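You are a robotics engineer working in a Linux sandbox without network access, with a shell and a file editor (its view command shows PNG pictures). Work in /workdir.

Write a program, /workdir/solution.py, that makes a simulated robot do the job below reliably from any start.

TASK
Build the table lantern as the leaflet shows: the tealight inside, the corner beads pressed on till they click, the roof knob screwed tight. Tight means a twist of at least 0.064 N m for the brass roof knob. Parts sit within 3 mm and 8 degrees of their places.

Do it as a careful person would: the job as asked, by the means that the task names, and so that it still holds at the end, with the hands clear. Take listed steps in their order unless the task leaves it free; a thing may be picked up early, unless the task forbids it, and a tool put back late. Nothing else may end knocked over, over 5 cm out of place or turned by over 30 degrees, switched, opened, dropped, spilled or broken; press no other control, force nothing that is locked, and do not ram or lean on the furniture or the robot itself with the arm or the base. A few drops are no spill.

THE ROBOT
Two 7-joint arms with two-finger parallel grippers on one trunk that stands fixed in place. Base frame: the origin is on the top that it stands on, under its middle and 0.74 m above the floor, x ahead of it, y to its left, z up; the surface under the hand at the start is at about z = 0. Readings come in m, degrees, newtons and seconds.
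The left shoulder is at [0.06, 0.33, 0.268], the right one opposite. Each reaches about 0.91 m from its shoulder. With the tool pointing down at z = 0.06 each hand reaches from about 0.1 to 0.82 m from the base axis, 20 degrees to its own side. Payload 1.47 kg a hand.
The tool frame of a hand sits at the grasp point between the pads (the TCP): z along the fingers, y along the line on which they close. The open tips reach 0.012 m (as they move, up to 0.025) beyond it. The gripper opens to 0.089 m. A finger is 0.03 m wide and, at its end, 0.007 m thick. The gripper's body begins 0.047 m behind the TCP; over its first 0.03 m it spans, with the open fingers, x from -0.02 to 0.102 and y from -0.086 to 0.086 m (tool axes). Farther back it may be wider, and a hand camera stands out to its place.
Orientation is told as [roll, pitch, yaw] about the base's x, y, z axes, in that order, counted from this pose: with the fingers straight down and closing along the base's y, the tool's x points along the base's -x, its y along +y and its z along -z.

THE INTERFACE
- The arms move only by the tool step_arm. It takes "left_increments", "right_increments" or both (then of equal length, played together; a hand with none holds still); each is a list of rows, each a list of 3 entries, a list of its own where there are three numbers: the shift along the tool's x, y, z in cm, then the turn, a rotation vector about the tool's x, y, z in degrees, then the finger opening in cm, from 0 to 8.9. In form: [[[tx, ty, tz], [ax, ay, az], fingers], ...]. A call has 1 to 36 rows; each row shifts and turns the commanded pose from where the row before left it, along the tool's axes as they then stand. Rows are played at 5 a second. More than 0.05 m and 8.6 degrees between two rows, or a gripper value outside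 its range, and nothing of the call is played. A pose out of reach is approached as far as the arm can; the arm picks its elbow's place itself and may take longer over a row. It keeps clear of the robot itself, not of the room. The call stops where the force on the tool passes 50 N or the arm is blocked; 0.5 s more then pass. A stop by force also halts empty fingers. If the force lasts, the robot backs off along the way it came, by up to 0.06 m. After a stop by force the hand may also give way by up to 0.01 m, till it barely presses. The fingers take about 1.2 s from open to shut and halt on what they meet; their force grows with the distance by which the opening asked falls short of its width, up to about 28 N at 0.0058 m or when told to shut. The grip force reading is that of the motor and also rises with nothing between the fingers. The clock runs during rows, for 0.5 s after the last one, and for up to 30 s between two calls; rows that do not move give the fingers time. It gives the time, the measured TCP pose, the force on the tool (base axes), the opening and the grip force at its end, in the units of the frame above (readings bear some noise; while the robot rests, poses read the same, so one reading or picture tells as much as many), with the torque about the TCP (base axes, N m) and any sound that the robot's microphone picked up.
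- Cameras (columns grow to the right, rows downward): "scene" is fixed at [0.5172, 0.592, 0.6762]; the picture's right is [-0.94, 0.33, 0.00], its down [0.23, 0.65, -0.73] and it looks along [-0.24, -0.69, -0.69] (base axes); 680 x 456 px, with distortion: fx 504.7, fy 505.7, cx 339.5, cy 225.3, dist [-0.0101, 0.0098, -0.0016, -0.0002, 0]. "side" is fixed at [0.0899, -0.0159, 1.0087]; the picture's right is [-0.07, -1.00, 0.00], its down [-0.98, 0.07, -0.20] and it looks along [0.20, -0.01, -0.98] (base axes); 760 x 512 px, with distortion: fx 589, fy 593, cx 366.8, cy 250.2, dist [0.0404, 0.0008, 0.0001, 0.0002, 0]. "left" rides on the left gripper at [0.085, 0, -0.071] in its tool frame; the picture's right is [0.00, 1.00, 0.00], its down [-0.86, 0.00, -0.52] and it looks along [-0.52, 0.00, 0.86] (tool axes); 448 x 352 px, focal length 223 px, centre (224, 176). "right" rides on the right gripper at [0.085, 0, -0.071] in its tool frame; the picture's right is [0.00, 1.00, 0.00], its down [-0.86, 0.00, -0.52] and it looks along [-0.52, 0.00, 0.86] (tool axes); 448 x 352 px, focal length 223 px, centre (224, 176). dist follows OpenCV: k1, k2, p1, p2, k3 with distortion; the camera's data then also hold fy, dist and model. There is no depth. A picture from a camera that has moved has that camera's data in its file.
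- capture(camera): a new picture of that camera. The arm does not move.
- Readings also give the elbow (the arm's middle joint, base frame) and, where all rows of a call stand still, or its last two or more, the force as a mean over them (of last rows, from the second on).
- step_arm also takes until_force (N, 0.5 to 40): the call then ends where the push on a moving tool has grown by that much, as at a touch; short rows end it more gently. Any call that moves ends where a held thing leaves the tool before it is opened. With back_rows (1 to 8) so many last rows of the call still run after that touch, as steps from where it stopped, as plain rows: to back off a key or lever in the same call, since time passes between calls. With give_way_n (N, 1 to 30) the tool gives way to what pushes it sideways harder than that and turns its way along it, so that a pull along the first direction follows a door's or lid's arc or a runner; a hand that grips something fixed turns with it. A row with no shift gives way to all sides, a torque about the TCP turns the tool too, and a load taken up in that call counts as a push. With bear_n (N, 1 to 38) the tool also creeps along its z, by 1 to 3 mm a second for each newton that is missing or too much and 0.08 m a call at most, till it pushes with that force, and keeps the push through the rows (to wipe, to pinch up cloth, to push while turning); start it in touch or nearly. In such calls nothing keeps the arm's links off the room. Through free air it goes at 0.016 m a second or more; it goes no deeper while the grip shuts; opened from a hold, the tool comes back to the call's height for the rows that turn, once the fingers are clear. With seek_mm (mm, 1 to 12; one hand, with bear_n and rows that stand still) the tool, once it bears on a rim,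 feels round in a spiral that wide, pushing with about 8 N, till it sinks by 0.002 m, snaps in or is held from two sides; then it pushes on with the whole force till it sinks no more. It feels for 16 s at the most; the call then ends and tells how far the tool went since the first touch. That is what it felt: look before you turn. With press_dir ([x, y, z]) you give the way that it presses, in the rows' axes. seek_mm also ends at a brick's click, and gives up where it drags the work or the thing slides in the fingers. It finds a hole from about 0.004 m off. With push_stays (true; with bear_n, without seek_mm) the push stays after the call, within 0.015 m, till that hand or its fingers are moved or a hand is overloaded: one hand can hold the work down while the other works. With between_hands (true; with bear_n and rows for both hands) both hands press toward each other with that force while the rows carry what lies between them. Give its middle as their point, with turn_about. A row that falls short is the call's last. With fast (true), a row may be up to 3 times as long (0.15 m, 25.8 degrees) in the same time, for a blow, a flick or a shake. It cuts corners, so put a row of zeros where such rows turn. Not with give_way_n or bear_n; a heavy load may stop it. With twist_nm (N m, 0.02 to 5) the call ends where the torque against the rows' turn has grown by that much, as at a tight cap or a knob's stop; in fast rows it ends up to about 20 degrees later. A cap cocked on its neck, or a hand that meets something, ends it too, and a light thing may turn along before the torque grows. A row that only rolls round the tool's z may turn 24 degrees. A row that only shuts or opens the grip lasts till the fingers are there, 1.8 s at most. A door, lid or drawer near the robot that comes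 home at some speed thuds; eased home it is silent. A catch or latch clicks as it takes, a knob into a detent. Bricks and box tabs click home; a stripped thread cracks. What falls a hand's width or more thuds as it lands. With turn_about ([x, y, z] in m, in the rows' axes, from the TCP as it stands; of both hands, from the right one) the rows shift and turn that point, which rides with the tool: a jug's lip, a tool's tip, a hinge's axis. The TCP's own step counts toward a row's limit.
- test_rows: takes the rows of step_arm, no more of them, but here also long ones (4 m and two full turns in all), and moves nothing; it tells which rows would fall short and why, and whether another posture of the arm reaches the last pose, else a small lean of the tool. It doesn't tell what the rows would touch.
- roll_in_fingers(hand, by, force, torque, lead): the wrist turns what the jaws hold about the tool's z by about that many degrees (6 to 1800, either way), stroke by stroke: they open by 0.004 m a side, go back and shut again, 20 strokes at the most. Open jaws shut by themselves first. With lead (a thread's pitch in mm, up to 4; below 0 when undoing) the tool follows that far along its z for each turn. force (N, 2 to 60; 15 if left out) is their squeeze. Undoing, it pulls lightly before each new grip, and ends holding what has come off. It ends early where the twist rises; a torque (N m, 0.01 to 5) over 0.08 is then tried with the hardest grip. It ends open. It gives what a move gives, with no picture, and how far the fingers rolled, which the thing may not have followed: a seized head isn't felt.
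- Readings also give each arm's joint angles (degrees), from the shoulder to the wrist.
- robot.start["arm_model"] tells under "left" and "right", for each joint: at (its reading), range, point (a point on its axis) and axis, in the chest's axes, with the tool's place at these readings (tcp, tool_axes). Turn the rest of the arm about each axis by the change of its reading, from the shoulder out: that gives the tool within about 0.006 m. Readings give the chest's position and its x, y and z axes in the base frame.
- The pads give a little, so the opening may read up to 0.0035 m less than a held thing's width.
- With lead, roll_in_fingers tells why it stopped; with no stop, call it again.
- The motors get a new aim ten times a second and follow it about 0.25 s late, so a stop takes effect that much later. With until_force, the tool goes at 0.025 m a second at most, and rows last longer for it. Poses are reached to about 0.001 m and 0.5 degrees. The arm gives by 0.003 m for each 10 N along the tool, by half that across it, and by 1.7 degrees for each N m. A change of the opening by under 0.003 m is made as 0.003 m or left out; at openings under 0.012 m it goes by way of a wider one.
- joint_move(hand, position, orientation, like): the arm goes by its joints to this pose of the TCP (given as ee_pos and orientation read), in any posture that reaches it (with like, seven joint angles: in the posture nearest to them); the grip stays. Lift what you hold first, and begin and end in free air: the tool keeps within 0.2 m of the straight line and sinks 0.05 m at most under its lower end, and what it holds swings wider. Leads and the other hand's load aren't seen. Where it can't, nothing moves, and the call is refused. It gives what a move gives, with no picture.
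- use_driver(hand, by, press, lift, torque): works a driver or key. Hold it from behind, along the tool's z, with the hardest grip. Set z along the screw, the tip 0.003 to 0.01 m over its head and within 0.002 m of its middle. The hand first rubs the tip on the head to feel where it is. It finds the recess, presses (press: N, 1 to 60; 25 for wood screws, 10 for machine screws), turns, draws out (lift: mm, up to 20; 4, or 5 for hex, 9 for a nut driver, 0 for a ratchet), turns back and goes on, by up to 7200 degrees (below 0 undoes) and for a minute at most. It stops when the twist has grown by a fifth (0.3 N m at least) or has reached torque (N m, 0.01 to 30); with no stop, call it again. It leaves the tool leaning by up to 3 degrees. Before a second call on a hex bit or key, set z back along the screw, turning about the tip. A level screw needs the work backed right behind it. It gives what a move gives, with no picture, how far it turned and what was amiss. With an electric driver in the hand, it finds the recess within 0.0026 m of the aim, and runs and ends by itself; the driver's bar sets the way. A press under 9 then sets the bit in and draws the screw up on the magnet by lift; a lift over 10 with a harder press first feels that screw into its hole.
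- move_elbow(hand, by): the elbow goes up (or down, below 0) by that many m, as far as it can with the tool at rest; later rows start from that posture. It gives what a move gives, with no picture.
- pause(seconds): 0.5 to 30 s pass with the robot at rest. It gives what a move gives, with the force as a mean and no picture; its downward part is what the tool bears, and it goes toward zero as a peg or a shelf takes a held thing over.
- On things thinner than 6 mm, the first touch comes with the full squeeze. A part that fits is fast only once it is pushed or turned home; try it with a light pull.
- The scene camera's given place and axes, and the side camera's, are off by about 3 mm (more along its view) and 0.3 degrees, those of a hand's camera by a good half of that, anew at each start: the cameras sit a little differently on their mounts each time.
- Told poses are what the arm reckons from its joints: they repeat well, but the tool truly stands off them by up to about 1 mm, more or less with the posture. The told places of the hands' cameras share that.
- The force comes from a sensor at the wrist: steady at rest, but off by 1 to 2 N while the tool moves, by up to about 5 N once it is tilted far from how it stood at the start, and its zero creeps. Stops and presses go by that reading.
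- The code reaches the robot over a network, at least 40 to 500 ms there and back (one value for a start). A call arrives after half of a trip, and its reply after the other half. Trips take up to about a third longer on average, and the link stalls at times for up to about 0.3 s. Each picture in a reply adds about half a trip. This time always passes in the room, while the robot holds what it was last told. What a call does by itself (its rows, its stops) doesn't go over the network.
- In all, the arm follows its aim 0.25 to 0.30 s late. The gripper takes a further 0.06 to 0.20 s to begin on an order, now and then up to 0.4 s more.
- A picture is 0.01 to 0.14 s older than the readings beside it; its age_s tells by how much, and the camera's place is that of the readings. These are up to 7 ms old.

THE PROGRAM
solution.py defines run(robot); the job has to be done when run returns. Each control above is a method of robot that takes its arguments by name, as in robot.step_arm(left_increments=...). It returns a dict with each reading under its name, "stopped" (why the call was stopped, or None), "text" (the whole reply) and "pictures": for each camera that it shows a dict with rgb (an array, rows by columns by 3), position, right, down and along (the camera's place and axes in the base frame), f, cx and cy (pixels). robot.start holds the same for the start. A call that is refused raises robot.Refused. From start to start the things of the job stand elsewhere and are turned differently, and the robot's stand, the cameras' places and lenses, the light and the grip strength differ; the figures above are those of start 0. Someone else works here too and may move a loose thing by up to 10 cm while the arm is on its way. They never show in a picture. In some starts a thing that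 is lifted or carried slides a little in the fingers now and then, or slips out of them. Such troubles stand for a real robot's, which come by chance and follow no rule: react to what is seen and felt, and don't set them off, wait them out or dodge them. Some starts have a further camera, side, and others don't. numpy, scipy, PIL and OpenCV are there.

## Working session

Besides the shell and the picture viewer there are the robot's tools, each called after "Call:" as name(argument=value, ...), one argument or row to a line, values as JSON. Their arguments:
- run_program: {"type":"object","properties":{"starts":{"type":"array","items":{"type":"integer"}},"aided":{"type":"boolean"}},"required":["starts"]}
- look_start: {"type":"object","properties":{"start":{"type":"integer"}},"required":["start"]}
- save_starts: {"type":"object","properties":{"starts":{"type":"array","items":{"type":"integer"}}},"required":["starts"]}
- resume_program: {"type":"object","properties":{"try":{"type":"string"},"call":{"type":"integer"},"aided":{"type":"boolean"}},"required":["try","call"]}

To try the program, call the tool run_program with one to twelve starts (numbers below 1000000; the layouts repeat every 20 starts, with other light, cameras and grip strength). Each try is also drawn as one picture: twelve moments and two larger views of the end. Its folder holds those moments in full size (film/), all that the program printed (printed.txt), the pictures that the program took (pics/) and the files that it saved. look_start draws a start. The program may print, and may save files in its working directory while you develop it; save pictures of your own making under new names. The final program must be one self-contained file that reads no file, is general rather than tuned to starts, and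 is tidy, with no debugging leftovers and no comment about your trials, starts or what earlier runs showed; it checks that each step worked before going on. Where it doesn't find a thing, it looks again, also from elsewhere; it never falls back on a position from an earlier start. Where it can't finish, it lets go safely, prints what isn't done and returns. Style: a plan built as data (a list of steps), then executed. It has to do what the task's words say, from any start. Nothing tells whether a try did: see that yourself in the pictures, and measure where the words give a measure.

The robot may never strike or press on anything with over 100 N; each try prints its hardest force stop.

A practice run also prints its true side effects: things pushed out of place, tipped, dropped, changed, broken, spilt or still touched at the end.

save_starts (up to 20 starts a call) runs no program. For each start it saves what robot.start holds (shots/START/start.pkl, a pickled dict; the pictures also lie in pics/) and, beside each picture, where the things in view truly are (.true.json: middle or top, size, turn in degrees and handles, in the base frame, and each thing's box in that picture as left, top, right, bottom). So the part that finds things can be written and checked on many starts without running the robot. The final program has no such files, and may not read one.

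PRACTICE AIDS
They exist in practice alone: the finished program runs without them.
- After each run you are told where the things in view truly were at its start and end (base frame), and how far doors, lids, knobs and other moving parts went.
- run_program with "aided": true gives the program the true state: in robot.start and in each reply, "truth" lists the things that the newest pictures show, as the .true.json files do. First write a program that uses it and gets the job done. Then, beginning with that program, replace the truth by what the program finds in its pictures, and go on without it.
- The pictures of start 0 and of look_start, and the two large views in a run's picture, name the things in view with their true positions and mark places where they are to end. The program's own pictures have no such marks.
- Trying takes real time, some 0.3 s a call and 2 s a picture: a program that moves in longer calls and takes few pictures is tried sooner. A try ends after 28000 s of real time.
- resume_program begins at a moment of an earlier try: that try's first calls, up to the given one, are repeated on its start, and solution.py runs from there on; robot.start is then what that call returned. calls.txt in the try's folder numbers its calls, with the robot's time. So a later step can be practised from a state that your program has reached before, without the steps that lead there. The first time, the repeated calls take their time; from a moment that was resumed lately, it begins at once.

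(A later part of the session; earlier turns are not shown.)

Call:
run_program(
  starts=[30,31,32,33,34,35,37,38,39],
  aided=true,
)

```text
start 30: the program ran to its end; ended at 38 s after 18 calls; force stops 0; side effects: none; picture: runs/010_start30/film.png
truly, at the start (base frame, m): lantern base middle [0.343, -0.02, 0.066], turned -89.0 degrees; brass tealight dish middle [0.336, -0.163, 0.007], turned -169.0 degrees; tealight middle [0.141, -0.084, 0.009], turned 52.0 degrees; grooved post middle [0.465, 0.299, 0.062], turned 98.0 degrees; grooved post middle [0.472, 0.245, 0.062], turned -172.0 degrees; grooved post middle [0.479, 0.192, 0.062], turned 98.0 degrees; grooved post middle [0.486, 0.138, 0.062], turned -172.0 degrees; red window panel middle [0.487, -0.174, 0.052], turned -89.0 degrees; yellow window panel middle [0.408, -0.291, 0.052], turned -89.0 degrees; green window panel middle [0.488, -0.29, 0.052], turned -89.0 degrees; blue window panel middle [0.407, -0.175, 0.052], turned -89.0 degrees; square frame middle [0.256, 0.218, 0.019], turned -59.0 degrees; copper roof middle [0.201, -0.263, 0.029], turned 168.0 degrees; white corner bead middle [0.469, -0.033, 0.008], turned 52.0 degrees; white corner bead middle [0.232, -0.108, 0.008], turned 0.0 degrees; white corner bead middle [0.55, -0.282, 0.008], turned 72.0 degrees
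truly, at the end (base frame, m): lantern base middle [0.343, -0.02, 0.066], turned -89.0 degrees; brass tealight dish middle [0.336, -0.163, 0.007], turned -169.0 degrees; tealight middle [0.141, -0.084, 0.009], turned 52.0 degrees; grooved post middle [0.465, 0.299, 0.062], turned 98.0 degrees; grooved post middle [0.472, 0.245, 0.062], turned -172.0 degrees; grooved post middle [0.479, 0.192, 0.062], turned 98.0 degrees; grooved post middle [0.486, 0.138, 0.062], turned -172.0 degrees; red window panel middle [0.487, -0.174, 0.052], turned -89.0 degrees; yellow window panel middle [0.408, -0.291, 0.052], turned -89.0 degrees; green window panel middle [0.488, -0.29, 0.052], turned -89.0 degrees; blue window panel middle [0.407, -0.175, 0.052], turned -89.0 degrees; square frame middle [0.256, 0.218, 0.019], turned -59.0 degrees; copper roof middle [0.201, -0.263, 0.029], turned 168.0 degrees; white corner bead middle [0.469, -0.033, 0.008], turned 52.0 degrees; white corner bead middle [0.232, -0.108, 0.008], turned 0.0 degrees; white corner bead middle [0.55, -0.282, 0.008], turned 72.0 degrees

start 31: the program ran to its end; ended at 35 s after 20 calls; force stops 0; side effects: none; picture: runs/010_start31/film.png
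truly, at the start (base frame, m): lantern base middle [0.233, 0.014, 0.066], turned -99.0 degrees; brass tealight dish middle [0.33, -0.287, 0.007], turned 52.0 degrees; tealight middle [0.406, -0.027, 0.009], turned -29.0 degrees; grooved post middle [0.476, 0.285, 0.062], turned 91.0 degrees; grooved post middle [0.477, 0.231, 0.062], turned -179.0 degrees; grooved post middle [0.478, 0.177, 0.062], turned 91.0 degrees; grooved post middle [0.479, 0.123, 0.062], turned -179.0 degrees; red window panel middle [0.494, -0.157, 0.052], turned -90.0 degrees; yellow window panel middle [0.414, -0.273, 0.052], turned -90.0 degrees; green window panel middle [0.494, -0.273, 0.052], turned -90.0 degrees; blue window panel middle [0.414, -0.157, 0.052], turned -90.0 degrees; square frame middle [0.262, 0.207, 0.019], turned -61.0 degrees; copper roof middle [0.215, -0.226, 0.029], turned 80.0 degrees; white corner bead middle [0.382, 0.238, 0.008], turned -40.0 degrees; white corner bead middle [0.302, -0.163, 0.008], turned 56.0 degrees; white corner bead middle [0.58, -0.262, 0.008], turned -111.0 degrees
truly, at the end (base frame, m): lantern base middle [0.233, 0.014, 0.066], turned -99.0 degrees; brass tealight dish middle [0.33, -0.287, 0.007], turned 52.0 degrees; tealight middle [0.406, -0.027, 0.009], turned -29.0 degrees; grooved post middle [0.476, 0.285, 0.062], turned 91.0 degrees; grooved post middle [0.477, 0.231, 0.062], turned -179.0 degrees; grooved post middle [0.478, 0.177, 0.062], turned 91.0 degrees; grooved post middle [0.479, 0.123, 0.062], turned -179.0 degrees; red window panel middle [0.494, -0.157, 0.052], turned -90.0 degrees; yellow window panel middle [0.414, -0.273, 0.052], turned -90.0 degrees; green window panel middle [0.494, -0.273, 0.052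], turned -90.0 degrees; blue window panel middle [0.414, -0.157, 0.052], turned -90.0 degrees; square frame middle [0.262, 0.207, 0.019], turned -61.0 degrees; copper roof middle [0.215, -0.226, 0.029], turned 80.0 degrees; white corner bead middle [0.382, 0.238, 0.008], turned -40.0 degrees; white corner bead middle [0.302, -0.163, 0.008], turned 56.0 degrees; white corner bead middle [0.58, -0.262, 0.008], turned -111.0 degrees

start 32: the program ran to its end; ended at 37 s after 18 calls; force stops 0; side effects: none; picture: runs/010_start32/film.png
truly, at the start (base frame, m): lantern base middle [0.218, 0.018, 0.066], turned -149.0 degrees; brass tealight dish middle [-0.009, -0.184, 0.007], turned 161.0 degrees; tealight middle [0.049, -0.103, 0.009], turned 165.0 degrees; grooved post middle [0.332, 0.318, 0.062], turned 92.0 degrees; grooved post middle [0.334, 0.264, 0.062], turned -178.0 degrees; grooved post middle [0.337, 0.21, 0.062], turned 92.0 degrees; grooved post middle [0.339, 0.156, 0.062], turned -178.0 degrees; red window panel middle [0.396, -0.185, 0.052], turned -88.0 degrees; yellow window panel middle [0.32, -0.304, 0.052], turned -88.0 degrees; green window panel middle [0.4, -0.301, 0.052], turned -88.0 degrees; blue window panel middle [0.316, -0.188, 0.052], turned -88.0 degrees; square frame middle [0.217, 0.21, 0.019], turned -90.0 degrees; copper roof middle [0.223, -0.364, 0.029], turned 178.0 degrees; white corner bead middle [0.125, 0.158, 0.008], turned 134.0 degrees; white corner bead middle [0.391, 0.018, 0.008], turned -75.0 degrees; white corner bead middle [0.387, -0.028, 0.008], turned -124.0 degrees
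truly, at the end (base frame, m): lantern base middle [0.218, 0.018, 0.066], turned -149.0 degrees; brass tealight dish middle [-0.009, -0.184, 0.007], turned 161.0 degrees; tealight middle [0.049, -0.103, 0.009], turned 165.0 degrees; grooved post middle [0.332, 0.318, 0.062], turned 92.0 degrees; grooved post middle [0.334, 0.264, 0.062], turned -178.0 degrees; grooved post middle [0.337, 0.21, 0.062], turned 92.0 degrees; grooved post middle [0.339, 0.156, 0.062], turned -178.0 degrees; red window panel middle [0.396, -0.185, 0.052], turned -88.0 degrees; yellow window panel middle [0.32, -0.304, 0.052], turned -88.0 degrees; green window panel middle [0.4, -0.301, 0.052], turned -88.0 degrees; blue window panel middle [0.316, -0.188, 0.052], turned -88.0 degrees; square frame middle [0.217, 0.21, 0.019], turned -90.0 degrees; copper roof middle [0.223, -0.364, 0.029], turned 178.0 degrees; white corner bead middle [0.125, 0.158, 0.008], turned 134.0 degrees; white corner bead middle [0.391, 0.018, 0.008], turned -75.0 degrees; white corner bead middle [0.387, -0.028, 0.008], turned -124.0 degrees

start 33: the program ran to its end; ended at 33 s after 18 calls; force stops 0; side effects: none; picture: runs/010_start33/film.png
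truly, at the start (base frame, m): lantern base middle [0.301, -0.034, 0.066], turned -93.0 degrees; brass tealight dish middle [0.012, -0.094, 0.007], turned -77.0 degrees; tealight middle [0.164, -0.167, 0.009], turned -133.0 degrees; grooved post middle [0.431, 0.261, 0.062], turned 79.0 degrees; grooved post middle [0.42, 0.208, 0.062], turned 169.0 degrees; grooved post middle [0.41, 0.155, 0.062], turned 79.0 degrees; grooved post middle [0.399, 0.102, 0.062], turned 169.0 degrees; red window panel middle [0.445, -0.207, 0.052], turned -90.0 degrees; yellow window panel middle [0.365, -0.323, 0.052], turned -90.0 degrees; green window panel middle [0.444, -0.323, 0.052], turned -90.0 degrees; blue window panel middle [0.365, -0.207, 0.052], turned -90.0 degrees; square frame middle [0.193, 0.165, 0.019], turned -104.0 degrees; copper roof middle [0.188, -0.336, 0.029], turned -179.0 degrees; white corner bead middle [0.405, -0.082, 0.008], turned 45.0 degrees; white corner bead middle [0.274, -0.202, 0.008], turned -33.0 degrees; white corner bead middle [0.409, -0.021, 0.008], turned 112.0 degrees
truly, at the end (base frame, m): lantern base middle [0.301, -0.034, 0.066], turned -93.0 degrees; brass tealight dish middle [0.012, -0.094, 0.007], turned -77.0 degrees; tealight middle [0.164, -0.167, 0.009], turned -133.0 degrees; grooved post middle [0.431, 0.261, 0.062], turned 79.0 degrees; grooved post middle [0.42, 0.208, 0.062], turned 169.0 degrees; grooved post middle [0.41, 0.155, 0.062], turned 79.0 degrees; grooved post middle [0.399, 0.102, 0.062], turned 169.0 degrees; red window panel middle [0.445, -0.207, 0.052], turned -90.0 degrees; yellow window panel middle [0.365, -0.323, 0.052], turned -90.0 degrees; green window panel middle [0.444, -0.323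, 0.052], turned -90.0 degrees; blue window panel middle [0.365, -0.207, 0.052], turned -90.0 degrees; square frame middle [0.193, 0.165, 0.019], turned -104.0 degrees; copper roof middle [0.188, -0.336, 0.029], turned -179.0 degrees; white corner bead middle [0.405, -0.082, 0.008], turned 45.0 degrees; white corner bead middle [0.274, -0.202, 0.008], turned -33.0 degrees; white corner bead middle [0.409, -0.021, 0.008], turned 112.0 degrees

start 34: the program ran to its end; ended at 36 s after 20 calls; force stops 0; side effects: none; picture: runs/010_start34/film.png
truly, at the start (base frame, m): lantern base middle [0.322, 0.018, 0.066], turned 169.0 degrees; brass tealight dish middle [0.347, -0.249, 0.007], turned 179.0 degrees; tealight middle [0.558, -0.257, 0.009], turned -3.0 degrees; grooved post middle [0.495, 0.226, 0.062], turned 90.0 degrees; grooved post middle [0.494, 0.172, 0.062], turned 180.0 degrees; grooved post middle [0.494, 0.118, 0.062], turned 90.0 degrees; grooved post middle [0.494, 0.064, 0.062], turned 180.0 degrees; red window panel middle [0.494, -0.157, 0.052], turned -90.0 degrees; yellow window panel middle [0.414, -0.273, 0.052], turned -90.0 degrees; green window panel middle [0.494, -0.273, 0.052], turned -90.0 degrees; blue window panel middle [0.414, -0.157, 0.052], turned -90.0 degrees; square frame middle [0.359, 0.253, 0.019], turned -114.0 degrees; copper roof middle [0.205, -0.353, 0.029], turned 165.0 degrees; white corner bead middle [0.325, -0.138, 0.008], turned 8.0 degrees; white corner bead middle [0.362, -0.168, 0.008], turned 37.0 degrees; white corner bead middle [0.484, -0.041, 0.008], turned 126.0 degrees
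truly, at the end (base frame, m): lantern base middle [0.322, 0.018, 0.066], turned 169.0 degrees; brass tealight dish middle [0.347, -0.249, 0.007], turned 179.0 degrees; tealight middle [0.558, -0.257, 0.009], turned -3.0 degrees; grooved post middle [0.495, 0.226, 0.062], turned 90.0 degrees; grooved post middle [0.494, 0.172, 0.062], turned 180.0 degrees; grooved post middle [0.494, 0.118, 0.062], turned 90.0 degrees; grooved post middle [0.494, 0.064, 0.062], turned 180.0 degrees; red window panel middle [0.494, -0.157, 0.052], turned -90.0 degrees; yellow window panel middle [0.414, -0.273, 0.052], turned -90.0 degrees; green window panel middle [0.494, -0.273, 0.052], turned -90.0 degrees; blue window panel middle [0.414, -0.157, 0.052], turned -90.0 degrees; square frame middle [0.359, 0.253, 0.019], turned -114.0 degrees; copper roof middle [0.205, -0.353, 0.029], turned 165.0 degrees; white corner bead middle [0.325, -0.138, 0.008], turned 8.0 degrees; white corner bead middle [0.362, -0.168, 0.008], turned 37.0 degrees; white corner bead middle [0.484, -0.041, 0.008], turned 126.0 degrees

start 35: the program ran to its end; ended at 36 s after 20 calls; force stops 0; side effects: none; picture: runs/010_start35/film.png
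truly, at the start (base frame, m): lantern base middle [0.337, -0.031, 0.066], turned -95.0 degrees; brass tealight dish middle [0.214, -0.08, 0.007], turned -120.0 degrees; tealight middle [0.27, -0.192, 0.009], turned -52.0 degrees; grooved post middle [0.434, 0.247, 0.062], turned 105.0 degrees; grooved post middle [0.448, 0.195, 0.062], turned -165.0 degrees; grooved post middle [0.463, 0.143, 0.062], turned 105.0 degrees; grooved post middle [0.477, 0.091, 0.062], turned -165.0 degrees; red window panel middle [0.48, -0.183, 0.052], turned -89.0 degrees; yellow window panel middle [0.403, -0.301, 0.052], turned -89.0 degrees; green window panel middle [0.482, -0.299, 0.052], turned -89.0 degrees; blue window panel middle [0.4, -0.185, 0.052], turned -89.0 degrees; square frame middle [0.317, 0.16, 0.019], turned -90.0 degrees; copper roof middle [0.259, -0.293, 0.029], turned 174.0 degrees; white corner bead middle [0.188, 0.162, 0.008], turned 132.0 degrees; white corner bead middle [0.439, -0.053, 0.008], turned -169.0 degrees; white corner bead middle [0.158, -0.207, 0.008], turned -98.0 degrees
truly, at the end (base frame, m): lantern base middle [0.337, -0.031, 0.066], turned -95.0 degrees; brass tealight dish middle [0.214, -0.08, 0.007], turned -120.0 degrees; tealight middle [0.27, -0.192, 0.009], turned -52.0 degrees; grooved post middle [0.434, 0.247, 0.062], turned 105.0 degrees; grooved post middle [0.448, 0.195, 0.062], turned -165.0 degrees; grooved post middle [0.463, 0.143, 0.062], turned 105.0 degrees; grooved post middle [0.477, 0.091, 0.062], turned -165.0 degrees; red window panel middle [0.48, -0.183, 0.052], turned -89.0 degrees; yellow window panel middle [0.403, -0.301, 0.052], turned -89.0 degrees; green window panel middle [0.482, -0.299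, 0.052], turned -89.0 degrees; blue window panel middle [0.4, -0.185, 0.052], turned -89.0 degrees; square frame middle [0.317, 0.16, 0.019], turned -90.0 degrees; copper roof middle [0.259, -0.293, 0.029], turned 174.0 degrees; white corner bead middle [0.188, 0.162, 0.008], turned 132.0 degrees; white corner bead middle [0.439, -0.053, 0.008], turned -169.0 degrees; white corner bead middle [0.158, -0.207, 0.008], turned -98.0 degrees

start 37: the program ran to its end; ended at 37 s after 20 calls; force stops 0; side effects: none; picture: runs/010_start37/film.png
truly, at the start (base frame, m): lantern base middle [0.338, 0.03, 0.066], turned 96.0 degrees; brass tealight dish middle [0.224, -0.222, 0.007], turned 160.0 degrees; tealight middle [0.17, 0.016, 0.009], turned -110.0 degrees; grooved post middle [0.471, 0.292, 0.062], turned 91.0 degrees; grooved post middle [0.471, 0.238, 0.062], turned -179.0 degrees; grooved post middle [0.472, 0.184, 0.062], turned 91.0 degrees; grooved post middle [0.472, 0.13, 0.062], turned -179.0 degrees; red window panel middle [0.494, -0.157, 0.052], turned -90.0 degrees; yellow window panel middle [0.414, -0.273, 0.052], turned -90.0 degrees; green window panel middle [0.494, -0.273, 0.052], turned -90.0 degrees; blue window panel middle [0.414, -0.157, 0.052], turned -90.0 degrees; square frame middle [0.266, 0.229, 0.019], turned -81.0 degrees; copper roof middle [0.242, -0.354, 0.029], turned 95.0 degrees; white corner bead middle [0.473, -0.014, 0.008], turned -39.0 degrees; white corner bead middle [0.375, 0.315, 0.008], turned 96.0 degrees; white corner bead middle [0.185, -0.041, 0.008], turned 167.0 degrees
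truly, at the end (base frame, m): lantern base middle [0.338, 0.03, 0.066], turned 96.0 degrees; brass tealight dish middle [0.224, -0.222, 0.007], turned 160.0 degrees; tealight middle [0.17, 0.016, 0.009], turned -110.0 degrees; grooved post middle [0.471, 0.292, 0.062], turned 91.0 degrees; grooved post middle [0.471, 0.238, 0.062], turned -179.0 degrees; grooved post middle [0.472, 0.184, 0.062], turned 91.0 degrees; grooved post middle [0.472, 0.13, 0.062], turned -179.0 degrees; red window panel middle [0.494, -0.157, 0.052], turned -90.0 degrees; yellow window panel middle [0.414, -0.273, 0.052], turned -90.0 degrees; green window panel middle [0.494, -0.273, 0.052], turned -90.0 degrees; blue window panel middle [0.414, -0.157, 0.052], turned -90.0 degrees; square frame middle [0.266, 0.229, 0.019], turned -81.0 degrees; copper roof middle [0.242, -0.354, 0.029], turned 95.0 degrees; white corner bead middle [0.473, -0.014, 0.008], turned -39.0 degrees; white corner bead middle [0.375, 0.315, 0.008], turned 96.0 degrees; white corner bead middle [0.185, -0.041, 0.008], turned 167.0 degrees

start 38: the program ran to its end; ended at 43 s after 20 calls; force stops 0; side effects: none; picture: runs/010_start38/film.png
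truly, at the start (base frame, m): lantern base middle [0.269, 0.016, 0.066], turned 93.0 degrees; brass tealight dish middle [0.099, -0.048, 0.007], turned -36.0 degrees; tealight middle [0.263, -0.169, 0.009], turned -148.0 degrees; grooved post middle [0.475, 0.32, 0.062], turned 78.0 degrees; grooved post middle [0.464, 0.267, 0.062], turned 168.0 degrees; grooved post middle [0.453, 0.214, 0.062], turned 78.0 degrees; grooved post middle [0.442, 0.162, 0.062], turned 168.0 degrees; red window panel middle [0.465, -0.173, 0.052], turned -85.0 degrees; yellow window panel middle [0.396, -0.296, 0.052], turned -85.0 degrees; green window panel middle [0.475, -0.288, 0.052], turned -85.0 degrees; blue window panel middle [0.385, -0.18, 0.052], turned -85.0 degrees; square frame middle [0.293, 0.206, 0.019], turned -78.0 degrees; copper roof middle [0.279, -0.336, 0.029], turned 35.0 degrees; white corner bead middle [0.474, 0.057, 0.008], turned 148.0 degrees; white corner bead middle [0.244, -0.101, 0.008], turned -172.0 degrees; white corner bead middle [0.598, -0.258, 0.008], turned 20.0 degrees
truly, at the end (base frame, m): lantern base middle [0.269, 0.016, 0.066], turned 93.0 degrees; brass tealight dish middle [0.099, -0.048, 0.007], turned -36.0 degrees; tealight middle [0.263, -0.169, 0.009], turned -148.0 degrees; grooved post middle [0.475, 0.32, 0.062], turned 78.0 degrees; grooved post middle [0.464, 0.267, 0.062], turned 168.0 degrees; grooved post middle [0.453, 0.214, 0.062], turned 78.0 degrees; grooved post middle [0.442, 0.162, 0.062], turned 168.0 degrees; red window panel middle [0.465, -0.173, 0.052], turned -85.0 degrees; yellow window panel middle [0.396, -0.296, 0.052], turned -85.0 degrees; green window panel middle [0.475, -0.288, 0.052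], turned -85.0 degrees; blue window panel middle [0.385, -0.18, 0.052], turned -85.0 degrees; square frame middle [0.293, 0.206, 0.019], turned -78.0 degrees; copper roof middle [0.279, -0.336, 0.029], turned 35.0 degrees; white corner bead middle [0.474, 0.057, 0.008], turned 148.0 degrees; white corner bead middle [0.244, -0.101, 0.008], turned -172.0 degrees; white corner bead middle [0.598, -0.258, 0.008], turned 20.0 degrees

start 39: the program ran to its end; ended at 31 s after 18 calls; force stops 0; side effects: none; picture: runs/010_start39/film.png
truly, at the start (base frame, m): lantern base middle [0.335, 0.005, 0.066], turned -174.0 degrees; brass tealight dish middle [0.152, -0.101, 0.007], turned 120.0 degrees; tealight middle [0.344, -0.182, 0.009], turned 112.0 degrees; grooved post middle [0.464, 0.265, 0.062], turned 89.0 degrees; grooved post middle [0.463, 0.211, 0.062], turned 179.0 degrees; grooved post middle [0.462, 0.157, 0.062], turned 89.0 degrees; grooved post middle [0.461, 0.103, 0.062], turned 179.0 degrees; red window panel middle [0.494, -0.157, 0.052], turned -90.0 degrees; yellow window panel middle [0.414, -0.273, 0.052], turned -90.0 degrees; green window panel middle [0.494, -0.273, 0.052], turned -90.0 degrees; blue window panel middle [0.414, -0.157, 0.052], turned -90.0 degrees; square frame middle [0.238, 0.232, 0.019], turned -119.0 degrees; copper roof middle [0.197, -0.216, 0.029], turned -143.0 degrees; white corner bead middle [0.182, 0.108, 0.008], turned 89.0 degrees; white corner bead middle [0.397, 0.135, 0.008], turned -86.0 degrees; white corner bead middle [0.355, -0.326, 0.008], turned -41.0 degrees
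truly, at the end (base frame, m): lantern base middle [0.335, 0.005, 0.066], turned -174.0 degrees; brass tealight dish middle [0.152, -0.101, 0.007], turned 120.0 degrees; tealight middle [0.344, -0.182, 0.009], turned 112.0 degrees; grooved post middle [0.464, 0.265, 0.062], turned 89.0 degrees; grooved post middle [0.463, 0.211, 0.062], turned 179.0 degrees; grooved post middle [0.462, 0.157, 0.062], turned 89.0 degrees; grooved post middle [0.461, 0.103, 0.062], turned 179.0 degrees; red window panel middle [0.494, -0.157, 0.052], turned -90.0 degrees; yellow window panel middle [0.414, -0.273, 0.052], turned -90.0 degrees; green window panel middle [0.494, -0.273, 0.052], turned -90.0 degrees; blue window panel middle [0.414, -0.157, 0.052], turned -90.0 degrees; square frame middle [0.238, 0.232, 0.019], turned -119.0 degrees; copper roof middle [0.197, -0.216, 0.029], turned -143.0 degrees; white corner bead middle [0.182, 0.108, 0.008], turned 89.0 degrees; white corner bead middle [0.397, 0.135, 0.008], turned -86.0 degrees; white corner bead middle [0.355, -0.326, 0.008], turned -41.0 degrees
```

```bash
cd /workdir && ls && cat src/a_base.py src/b_hand.py
```

```text
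e1.py
e2.py
e3.py
e4.py
e5.py
e6.py
geo.py
lib0.py
m1.py
m1b.py
m1c.py
mont.py
pics
runs
shots
solution.py
src
start0
tr.py
v
vis.py
"""Builds the table lantern as its leaflet shows.

Lengths are in millimetres and angles in degrees, in the robot's base frame.
"""
import cv2
import numpy as np

# ---------------------------------------------------------------- geometry

UP = np.array([0.0, 0.0, 1.0])
TOOL_DOWN = np.diag([-1.0, 1.0, -1.0])


class Trouble(Exception):
    """A step did not work out as planned."""


def vec(*values):
    return np.array(values, float)


def norm(v):
    return float(np.linalg.norm(v))


def rot(turn):
    """The rotation matrix of a rotation vector."""
    return cv2.Rodrigues(np.radians(np.asarray(turn, float)))[0]


def turn_of(R):
    """The rotation vector of a rotation matrix that turns by less than half a turn."""
    sine = vec(R[2, 1] - R[1, 2], R[0, 2] - R[2, 0], R[1, 0] - R[0, 1]) / 2
    return sine / max(norm(sine), 1e-12) * np.degrees(np.arctan2(norm(sine), (np.trace(R) - 1) / 2))


def rz(angle):
    c, s = np.cos(np.radians(angle)), np.sin(np.radians(angle))
    return np.array([[c, -s, 0], [s, c, 0], [0, 0, 1]])


def heading(v):
    return float(np.degrees(np.arctan2(v[1], v[0])))


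def wrap(angle, period=360):
    return (angle + period / 2) % period - period / 2


class Pose:
    """A place p and axes R; a @ b chains two poses."""

    def __init__(self, p=(0, 0, 0), R=None):
        self.p = np.array(p, float)
        self.R = np.eye(3) if R is None else R

    def __matmul__(self, other):
        return Pose(self.at(other.p), self.R @ other.R)

    def at(self, points):
        return np.asarray(points, float) @ self.R.T + self.p

    def inverse(self):
        return Pose(-self.R.T @ self.p, self.R.T)

    def shifted(self, by):
        return Pose(self.p + by, self.R)

    def at_height(self, z):
        return Pose((self.p[0], self.p[1], z), self.R)

    def nudged(self, six):
        """Shifted along and turned about its own axes."""
        return self @ Pose(six[:3], rot(six[3:]))

    @property
    def yaw(self):
        return heading(self.R[:, 1]) - 90


def upright(x, y, z=0.0, yaw=0.0):
    return Pose((x, y, z), rz(yaw))


def tool_down(x, y, z, yaw):
    return Pose((x, y, z), rz(yaw) @ TOOL_DOWN)


# ---------------------------------------------------------------- the hands

OPEN = 88.9
ROW_SHIFT, ROW_TURN, MOST_ROWS = 48.0, 8.3, 36
CAMERA_IN_TOOL = Pose((85, 0, -71), np.array([[0, -.8556, -.5176], [1, 0, 0], [0, -.5176, .8556]]))


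def tip_reach(opening):
    """How far the finger tips reach beyond the TCP; they swing forward as they close."""
    return np.sqrt(55.0 ** 2 - ((opening - 18) / 2) ** 2) - 30


class Hand:
    """One arm with its gripper and camera."""

    def __init__(self, robot, side):
        self.robot, self.side = robot, side
        self.sign = 1 if side == "left" else -1
        self.shoulder = 1000 * np.array(robot.start["arm_model"][side]["point"][0][:2])
        self.mount = np.zeros(6)
        self.read(robot.start)
        self.aim, self.grip = self.pose, min(self.width, OPEN)

    def read(self, reply):
        roll, pitch, yaw = reply[self.side + "_orientation"]
        self.pose = Pose(1000 * np.array(reply[self.side + "_ee_pos"]),
                         rz(yaw) @ rot((0, pitch, 0)) @ rot((roll, 0, 0)) @ TOOL_DOWN)
        self.width = 1000 * reply[self.side + "_width"]
        self.force = np.array(reply[self.side + "_force"])
        self.torque = np.array(reply[self.side + "_ft_torque"])
        self.joints = reply[self.side + "_joint angles"]
        self.elbow = 1000 * np.array(reply[self.side + "_elbow"])
        self.reply = reply

    def wrist(self, pose):
        """The angle of the last joint at a pose, with the elbow straight up."""
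        return wrap(self.sign * (pose.yaw - heading(pose.p[:2] - self.shoulder)) - 180)

    def polar(self, pose, wrist):
        """A pose as numbers that can be blended without passing the wrist's stop."""
        offset = pose.p[:2] - self.shoulder
        yaw = heading(offset) + self.sign * (wrist + 180)
        return np.r_[pose.p, yaw, turn_of(rz(-yaw) @ pose.R @ TOOL_DOWN)]

    def rows(self, way, grip, shift=ROW_SHIFT, turn=ROW_TURN):
        """Rows that lead from the present aim through the poses of a way."""
        wrist = self.joints[6] + wrap(self.wrist(self.aim) - self.joints[6])
        here, a, rows = self.aim, self.polar(self.aim, wrist), []
        for pose in way:
            near = abs(wrap(self.wrist(pose) - wrist)) < 20
            wrist = wrist + wrap(self.wrist(pose) - wrist) if near else self.wrist(pose)
            b = self.polar(pose, wrist)
            count = int(max(1, np.ceil(norm((b - a)[:3]) / shift), np.ceil(norm((b - a)[3:]) / turn)))
            for c in np.linspace(a, b, count + 1)[1:]:
                there = Pose(c[:3], rz(c[3]) @ rot(c[4:]) @ TOOL_DOWN)
                step = here.inverse() @ there
                rows.append([(step.p / 10).tolist(), turn_of(step.R).tolist(), grip / 10])
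                here = there
            a = b
        return rows

    def move(self, *way, grip=None, shift=ROW_SHIFT, rest=0, **options):
        """Go through the poses; gives why the arm stopped early, or None."""
        self.grip = self.grip if grip is None else float(np.clip(grip, 0, OPEN))
        way = way or (self.aim,)
        rows = self.rows(way, self.grip, shift) + [[[0, 0, 0], [0, 0, 0], self.grip / 10]] * rest
        for first in range(0, len(rows), MOST_ROWS):
            self.read(self.robot.step_arm(**{self.side + "_increments": rows[first:first + MOST_ROWS]}, **options))
            if self.reply["stopped"]:
                self.aim = self.pose
                return self.reply["stopped"]
        miss = way[-1].inverse() @ self.pose
        self.aim = way[-1].nudged(np.r_[miss.p - np.clip(miss.p, -.6, .6),
                                        turn_of(miss.R) - np.clip(turn_of(miss.R), -.3, .3)])
        return None

    def reaches(self, *way):
        rows = self.rows(way, self.grip, shift=400, turn=90)
        return self.robot.test_rows(**{self.side + "_increments": rows})["text"]

    def look(self):
        return self.robot.capture(camera=self.side)["pictures"][self.side]
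```

```bash
cd /workdir && cat vis.py m1.py e6.py geo.py mont.py
```

```text
import numpy as np, cv2
from scipy.spatial.transform import Rotation as Rot
from geo import load
def rotv(v): return cv2.Rodrigues(np.asarray(v,float))[0]
def rz(d):
    c,s=np.cos(np.radians(d)),np.sin(np.radians(d));return np.array([[c,-s,0],[s,c,0],[0,0,1]])
class View:
    def __init__(s,c):
        s.img=c['rgb'].astype(np.float32);s.f=c['f'];s.c=np.array([c['cx'],c['cy']])
        u,_,vt=np.linalg.svd(np.array([c['right'],c['down'],c['along']]));s.R0=u@vt;s.t0=np.array(c['position'])*1000
        s.mount(np.zeros(6))
    def mount(s,m):
        s.t=s.t0+s.R0.T@m[:3];s.R=rotv(np.radians(m[3:6])).T@s.R0
    def proj(s,P):
        q=(P-s.t)@s.R.T;return s.c+s.f*q[...,:2]/q[...,2:]
    def onz(s,uv,z):
        uv=np.asarray(uv,float);d=np.concatenate([(uv-s.c)/s.f,np.ones(uv.shape[:-1]+(1,))],-1)@s.R
        return s.t+d*((z-s.t[2])/d[...,2:])
def seg(a,b,out,n):
    a,b=np.array(a,float),np.array(b,float);t=(np.arange(n)[:,None]+.5)/n
    return np.stack([a+t*(b-a),np.tile((b-a)/np.linalg.norm(b-a),(n,1)),np.tile(out,(n,1))],1)
def circ(c,r,n,sign=1):
    a=np.arange(n)*2*np.pi/n;o=np.stack([np.cos(a),np.sin(a),0*a],1)
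    return np.stack([np.array(c)+r*o,np.stack([-o[:,1],o[:,0],0*a],1),sign*o],1)
def four(E): return np.concatenate([E@rz(90*k).T for k in range(4)])
def place(E,p,R):
    E=E@R.T;E[:,0]+=p;return E
def search(v,E,reach,w,signed=True):
    u=v.proj(E[:,0]);t=v.proj(E[:,0]+.1*E[:,1])-u;t/=np.linalg.norm(t,axis=1)[:,None]+1e-12
    n=np.stack([-t[:,1],t[:,0]],1);n*=np.sign(((v.proj(E[:,0]+.1*E[:,2])-u)*n).sum(1))[:,None]
    s=np.arange(-reach-1,reach+1.01,.25)
    g=u[:,None,None]+s[None,:,None,None]*n[:,None,None]+np.array([-.8,0,.8])[None,None,:,None]*t[:,None,None]
    g=g.reshape(len(u),-1,2).astype(np.float32)
    I=cv2.remap(v.img,g[...,0],g[...,1],cv2.INTER_CUBIC,borderMode=cv2.BORDER_REPLICATE).reshape(len(u),len(s),3,3).mean(2)
    D=I[:,:-6]-I[:,6:];s=s[3:-3]
    G=D@np.array(w,float) if signed else np.linalg.norm(D,axis=2)
    k=np.argmax(G[:,1:-1]*np.exp(-.25*(s[1:-1]/reach)**2),1)+1;i=np.arange(len(u))
    a,b,c=G[i,k-1],G[i,k],G[i,k+1];den=a-2*b+c
    off=s[k]+.25*np.clip(.5*(a-c)/np.where(den<-1e-6,den,-1e9),-1,1)
    ok=(b>10)&(den<0)&(k>1)&(k<len(s)-2)&(u>3).all(1)&(u<np.array(v.img.shape[1::-1])-4).all(1)
    return u+off[:,None]*n,n,ok
def fit(x,sig,obs,reaches=(4,3,2,1.5,1.5),show=None):
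    """obs(x)->list of (view,E,w); sets mounts itself"""
    x=np.array(x,float);x0=x.copy();sig=np.array(sig,float)
    for reach in reaches:
        F=[search(v,E,reach,*w) for v,E,w in obs(x)]
        def res(x): return np.concatenate([((v.proj(E[:,0])-q)*n).sum(1)[ok] for (v,E,w),(q,n,ok) in zip(obs(x),F)])
        for it in range(3):
            r=res(x);J=np.stack([(res(x+1e-3*e)-r)/1e-3 for e in np.eye(len(x))],1)
            W=1/(1+(r/(reach*.25))**2)**1.5/.5**2
            H=J.T@(J*W[:,None])+np.diag(1/sig**2);x=x-np.linalg.solve(H,J.T@(W*r)+(x-x0)/sig**2)
    r=res(x);print('n',len(r),'mad',np.median(abs(r)).round(3))
    if show is not None:
        ims={}
        for (v,E,w),(q,n,ok) in zip(obs(x),F):
            im=ims.setdefault(id(v),cv2.resize(v.img[:,:,::-1].astype(np.uint8),None,fx=4,fy=4,interpolation=cv2.INTER_CUBIC))
            for a,b,o in zip(v.proj(E[:,0]),q,ok): cv2.circle(im,tuple(np.round((a+.5)*4-.5).astype(int).tolist()),1,(255,0,0) if o and np.linalg.norm(a-b)<.5 else (0,0,255),-1)
        show+=list(ims.values())
    return x,np.sqrt(np.diag(np.linalg.inv(H)))
from vis import *
np.set_printoptions(precision=2,suppress=True,linewidth=160)
d='runs/004_start0/pics/'
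V={n:View(load(d+n+'_left.png')) for n in '004 006 009 011 014 016 019 021 024 026 029 031 034'.split()}
RED=((1,0,0),);ANY=(0,False)
names='mx my mz rx ry rz cx cy f  bx by byaw bh bw rod rodr sq rr  fx fy fyaw fh fw fi fc fr  px py pyaw ph pw pr gw gd z0'.split()
x0=dict(zip(names,[0]*6+[-.5,-.5,223.2, 319,32,4,16,69,50,2,10.5,23, 310,222,6,23,64,35,50,2.6, 487,165,5,112,10,2.4,1.9,6,0]))
sg=dict(zip(names,[1.7]*3+[.17]*3+[.01,.01,.01]+[3]*26));sg['z0']=.01;sg['fh']=.5;sg['ph']=.5
def rods(v,c,r,z0,z1):
    out=[]
    for p in c:
        a=p[:2]-v.t[:2];a/=np.linalg.norm(a);n=np.array([-a[1],a[0],0])
        for s in(1,-1): out.append(seg(p+s*r*n+[0,0,z0],p+s*r*n+[0,0,z1],s*n,20))
    return np.concatenate(out)
def obs(x):
    g=dict(zip(names,x));o=[]
    for v in V.values(): v.mount(x[:6]);v.c=np.array([224+g['cx'],176+g['cy']]);v.f=g['f']
    b=np.array([g['bx'],g['by'],0]);R=rz(g['byaw']);h,w,c,s=g['bh'],g['bw'],g['rod'],g['sq']
    out=place(four(seg([w,-62,h],[w,62,h],[1,0,0],40)),b,R)
    sq=four(seg([s,-8,h],[s,8,h],[-1,0,0],6));sq[:,0]+=[c,c,0];sq=place(four(sq),b,R)
    ci=place(circ([0,0,h],g['rr'],40,-1),b,R)
    for n in '004 006 009 011 014'.split():
        v=V[n];o+=[(v,out,RED),(v,sq,RED),(v,ci,RED),(v,rods(v,[b+R@rz(90*k)@[c,c,0] for k in range(4)],g['rodr'],30,125),((0,0,-1),))]
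    b=np.array([g['fx'],g['fy'],0]);R=rz(g['fyaw']);h,w,i,c=g['fh'],g['fw'],g['fi'],g['fc']
    E=place(four(np.concatenate([seg([w,-58,h],[w,58,h],[1,0,0],40),seg([i,-32,h],[i,32,h],[-1,0,0],24),circ([c,c,h],g['fr'],12,-1)])),b,R)
    for n in '016 019 021 024'.split(): o.append((V[n],E,RED))
    b=np.array([g['px'],g['py'],0]);R=rz(g['pyaw']);h,w,gw,gd=g['ph'],g['pw'],g['gw'],g['gd']
    E=[seg([w,-9,h],[w,9,h],[1,0,0],12),seg([-9,-w,h],[9,-w,h],[0,-1,0],12),circ([0,0,h],g['pr'],16,-1)]
    G=np.concatenate([seg([-9,w,h],[-3,w,h],[0,1,0],5),seg([3,w,h],[9,w,h],[0,1,0],5),seg([gw,7,h],[gw,9,h],[-1,0,0],3),seg([-gw,7,h],[-gw,9,h],[1,0,0],3),seg([-1,gd,h],[1,gd,h],[0,1,0],3)])
    E=place(np.concatenate(E+[G,G@rz(90).T]),b,R)
    for n in '026 029 031'.split(): o.append((V[n],E,RED))
    return o
sh=[];x,s=fit([x0[n] for n in names],[sg[n] for n in names],obs,(5,4,3,2,1.5,1.5,1.5),sh)
print(' '.join(f'{n}={a:.2f}({b:.2f})' for n,a,b in zip(names,x,s)))
from mont import mont
mont([sh[0][380:1100,560:1240],sh[5][300:1020,440:1340],sh[9][500:900,700:1100]],'v/a.png',3,.8)
import pickle
def run(robot):
    L,R=Hand(robot,'left'),Hand(robot,'right');out=[];truth={}
    def note(r):
        for t in r.get('truth',[]): truth[(t['name'],tuple(t['centre']))]=t
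    note(robot.start)
    def shot(H,tag,*way):
        s=H.move(*way);r=robot.capture(camera=H.side);note(r);out.append((tag,H.side,r['pictures'][H.side]))
        s and print(tag,s)
    def find(n): return [t for k,t in truth.items() if n in k[0]]
    def near(H,tag,t,z):
        x,y=np.array(t['centre'][:2])*1000;yaw=heading(vec(x,y)-H.shoulder)+H.sign*90
        o=rz(yaw)@vec(85-.5*(z+71-t['centre'][2]*1000),0,0)
        if 230<norm(vec(x,y)+o[:2]-H.shoulder)<640: shot(H,tag,H.aim.at_height(max(H.aim.p[2],260)),tool_down(x+o[0],y+o[1],260,yaw),tool_down(x+o[0],y+o[1],z,yaw))
    R.move(R.aim.at_height(380),tool_down(140,-640,380,-160))
    for y in (130,-100): shot(L,'survey',L.aim.at_height(380),tool_down(320,y,380,90))
    near(L,'post',find('post')[0],200)
    near(L,'frame',find('frame')[0],170)
    L.move(L.aim.at_height(380),tool_down(140,640,380,160))
    for y in (-480,-250,-20): shot(R,'survey',tool_down(320,y,380,-90))
    near(R,'base',find('base')[0],220)
    near(R,'panel',find('blue')[0],200)
    near(R,'roof',find('roof')[0],200)
    pickle.dump((out,list(truth.values())),open('data.pkl','wb'))
import json,numpy as np,cv2,pickle
def load(f):
    c=json.load(open(f.replace('.png','.json')))
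    for k in ('position','right','down','along'): c[k]=np.array(c[k])
    c['rgb']=cv2.imread(f)[:,:,::-1].copy()
    return c
def ray(c,uv):
    uv=np.array(uv,float).reshape(-1,1,2)
    K=np.array([[c['f'],0,c['cx']],[0,c.get('fy',c['f']),c['cy']],[0,0,1]])
    n=cv2.undistortPoints(uv,K,np.array(c.get('dist',[0,0,0,0,0]),float)).reshape(-1,2)
    d=n[:,:1]*c['right']+n[:,1:]*c['down']+c['along']
    return d[0] if len(d)==1 else d
def onz(c,uv,z):
    d=ray(c,uv); return c['position']+d*((z-c['position'][2])/d[...,2:3])
def proj(c,P):
    P=np.array(P,float); q=P-c['position']
    x=q@c['right']/(q@c['along']); y=q@c['down']/(q@c['along'])
    k=c.get('dist',[0]*5); r=x*x+y*y; s=1+k[0]*r+k[1]*r*r
    x,y=x*s+2*k[2]*x*y+k[3]*(r+2*x*x),y*s+k[2]*(r+2*y*y)+2*k[3]*x*y
    return np.stack([c['cx']+c['f']*x,c['cy']+c.get('fy',c['f'])*y],-1)
def tri(obs):
    A=np.zeros((3,3));b=np.zeros(3)
    for c,uv in obs:
        d=ray(c,uv);d/=np.linalg.norm(d);M=np.eye(3)-np.outer(d,d);A+=M;b+=M@c['position']
    return np.linalg.solve(A,b)
import sys,cv2,numpy as np
def mont(files,out,cols,scale=1.0,labels=None):
    ims=[cv2.imread(f) if isinstance(f,str) else f for f in files]
    ims=[cv2.resize(i,None,fx=scale,fy=scale,interpolation=cv2.INTER_AREA if scale<1 else cv2.INTER_CUBIC) for i in ims]
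    h=max(i.shape[0] for i in ims);w=max(i.shape[1] for i in ims)
    rows=(len(ims)+cols-1)//cols
    M=np.zeros((rows*h,cols*w,3),np.uint8)
    for k,i in enumerate(ims):
        r,c=divmod(k,cols);M[r*h:r*h+i.shape[0],c*w:c*w+i.shape[1]]=i
        t=labels[k] if labels else (files[k][-22:] if isinstance(files[k],str) else str(k))
        cv2.putText(M,str(t),(c*w+3,r*h+14),0,0.45,(255,0,255),1)
    cv2.imwrite(out,M)
if __name__=='__main__':
    mont(sys.argv[4:],sys.argv[1],int(sys.argv[2]),float(sys.argv[3]))
```

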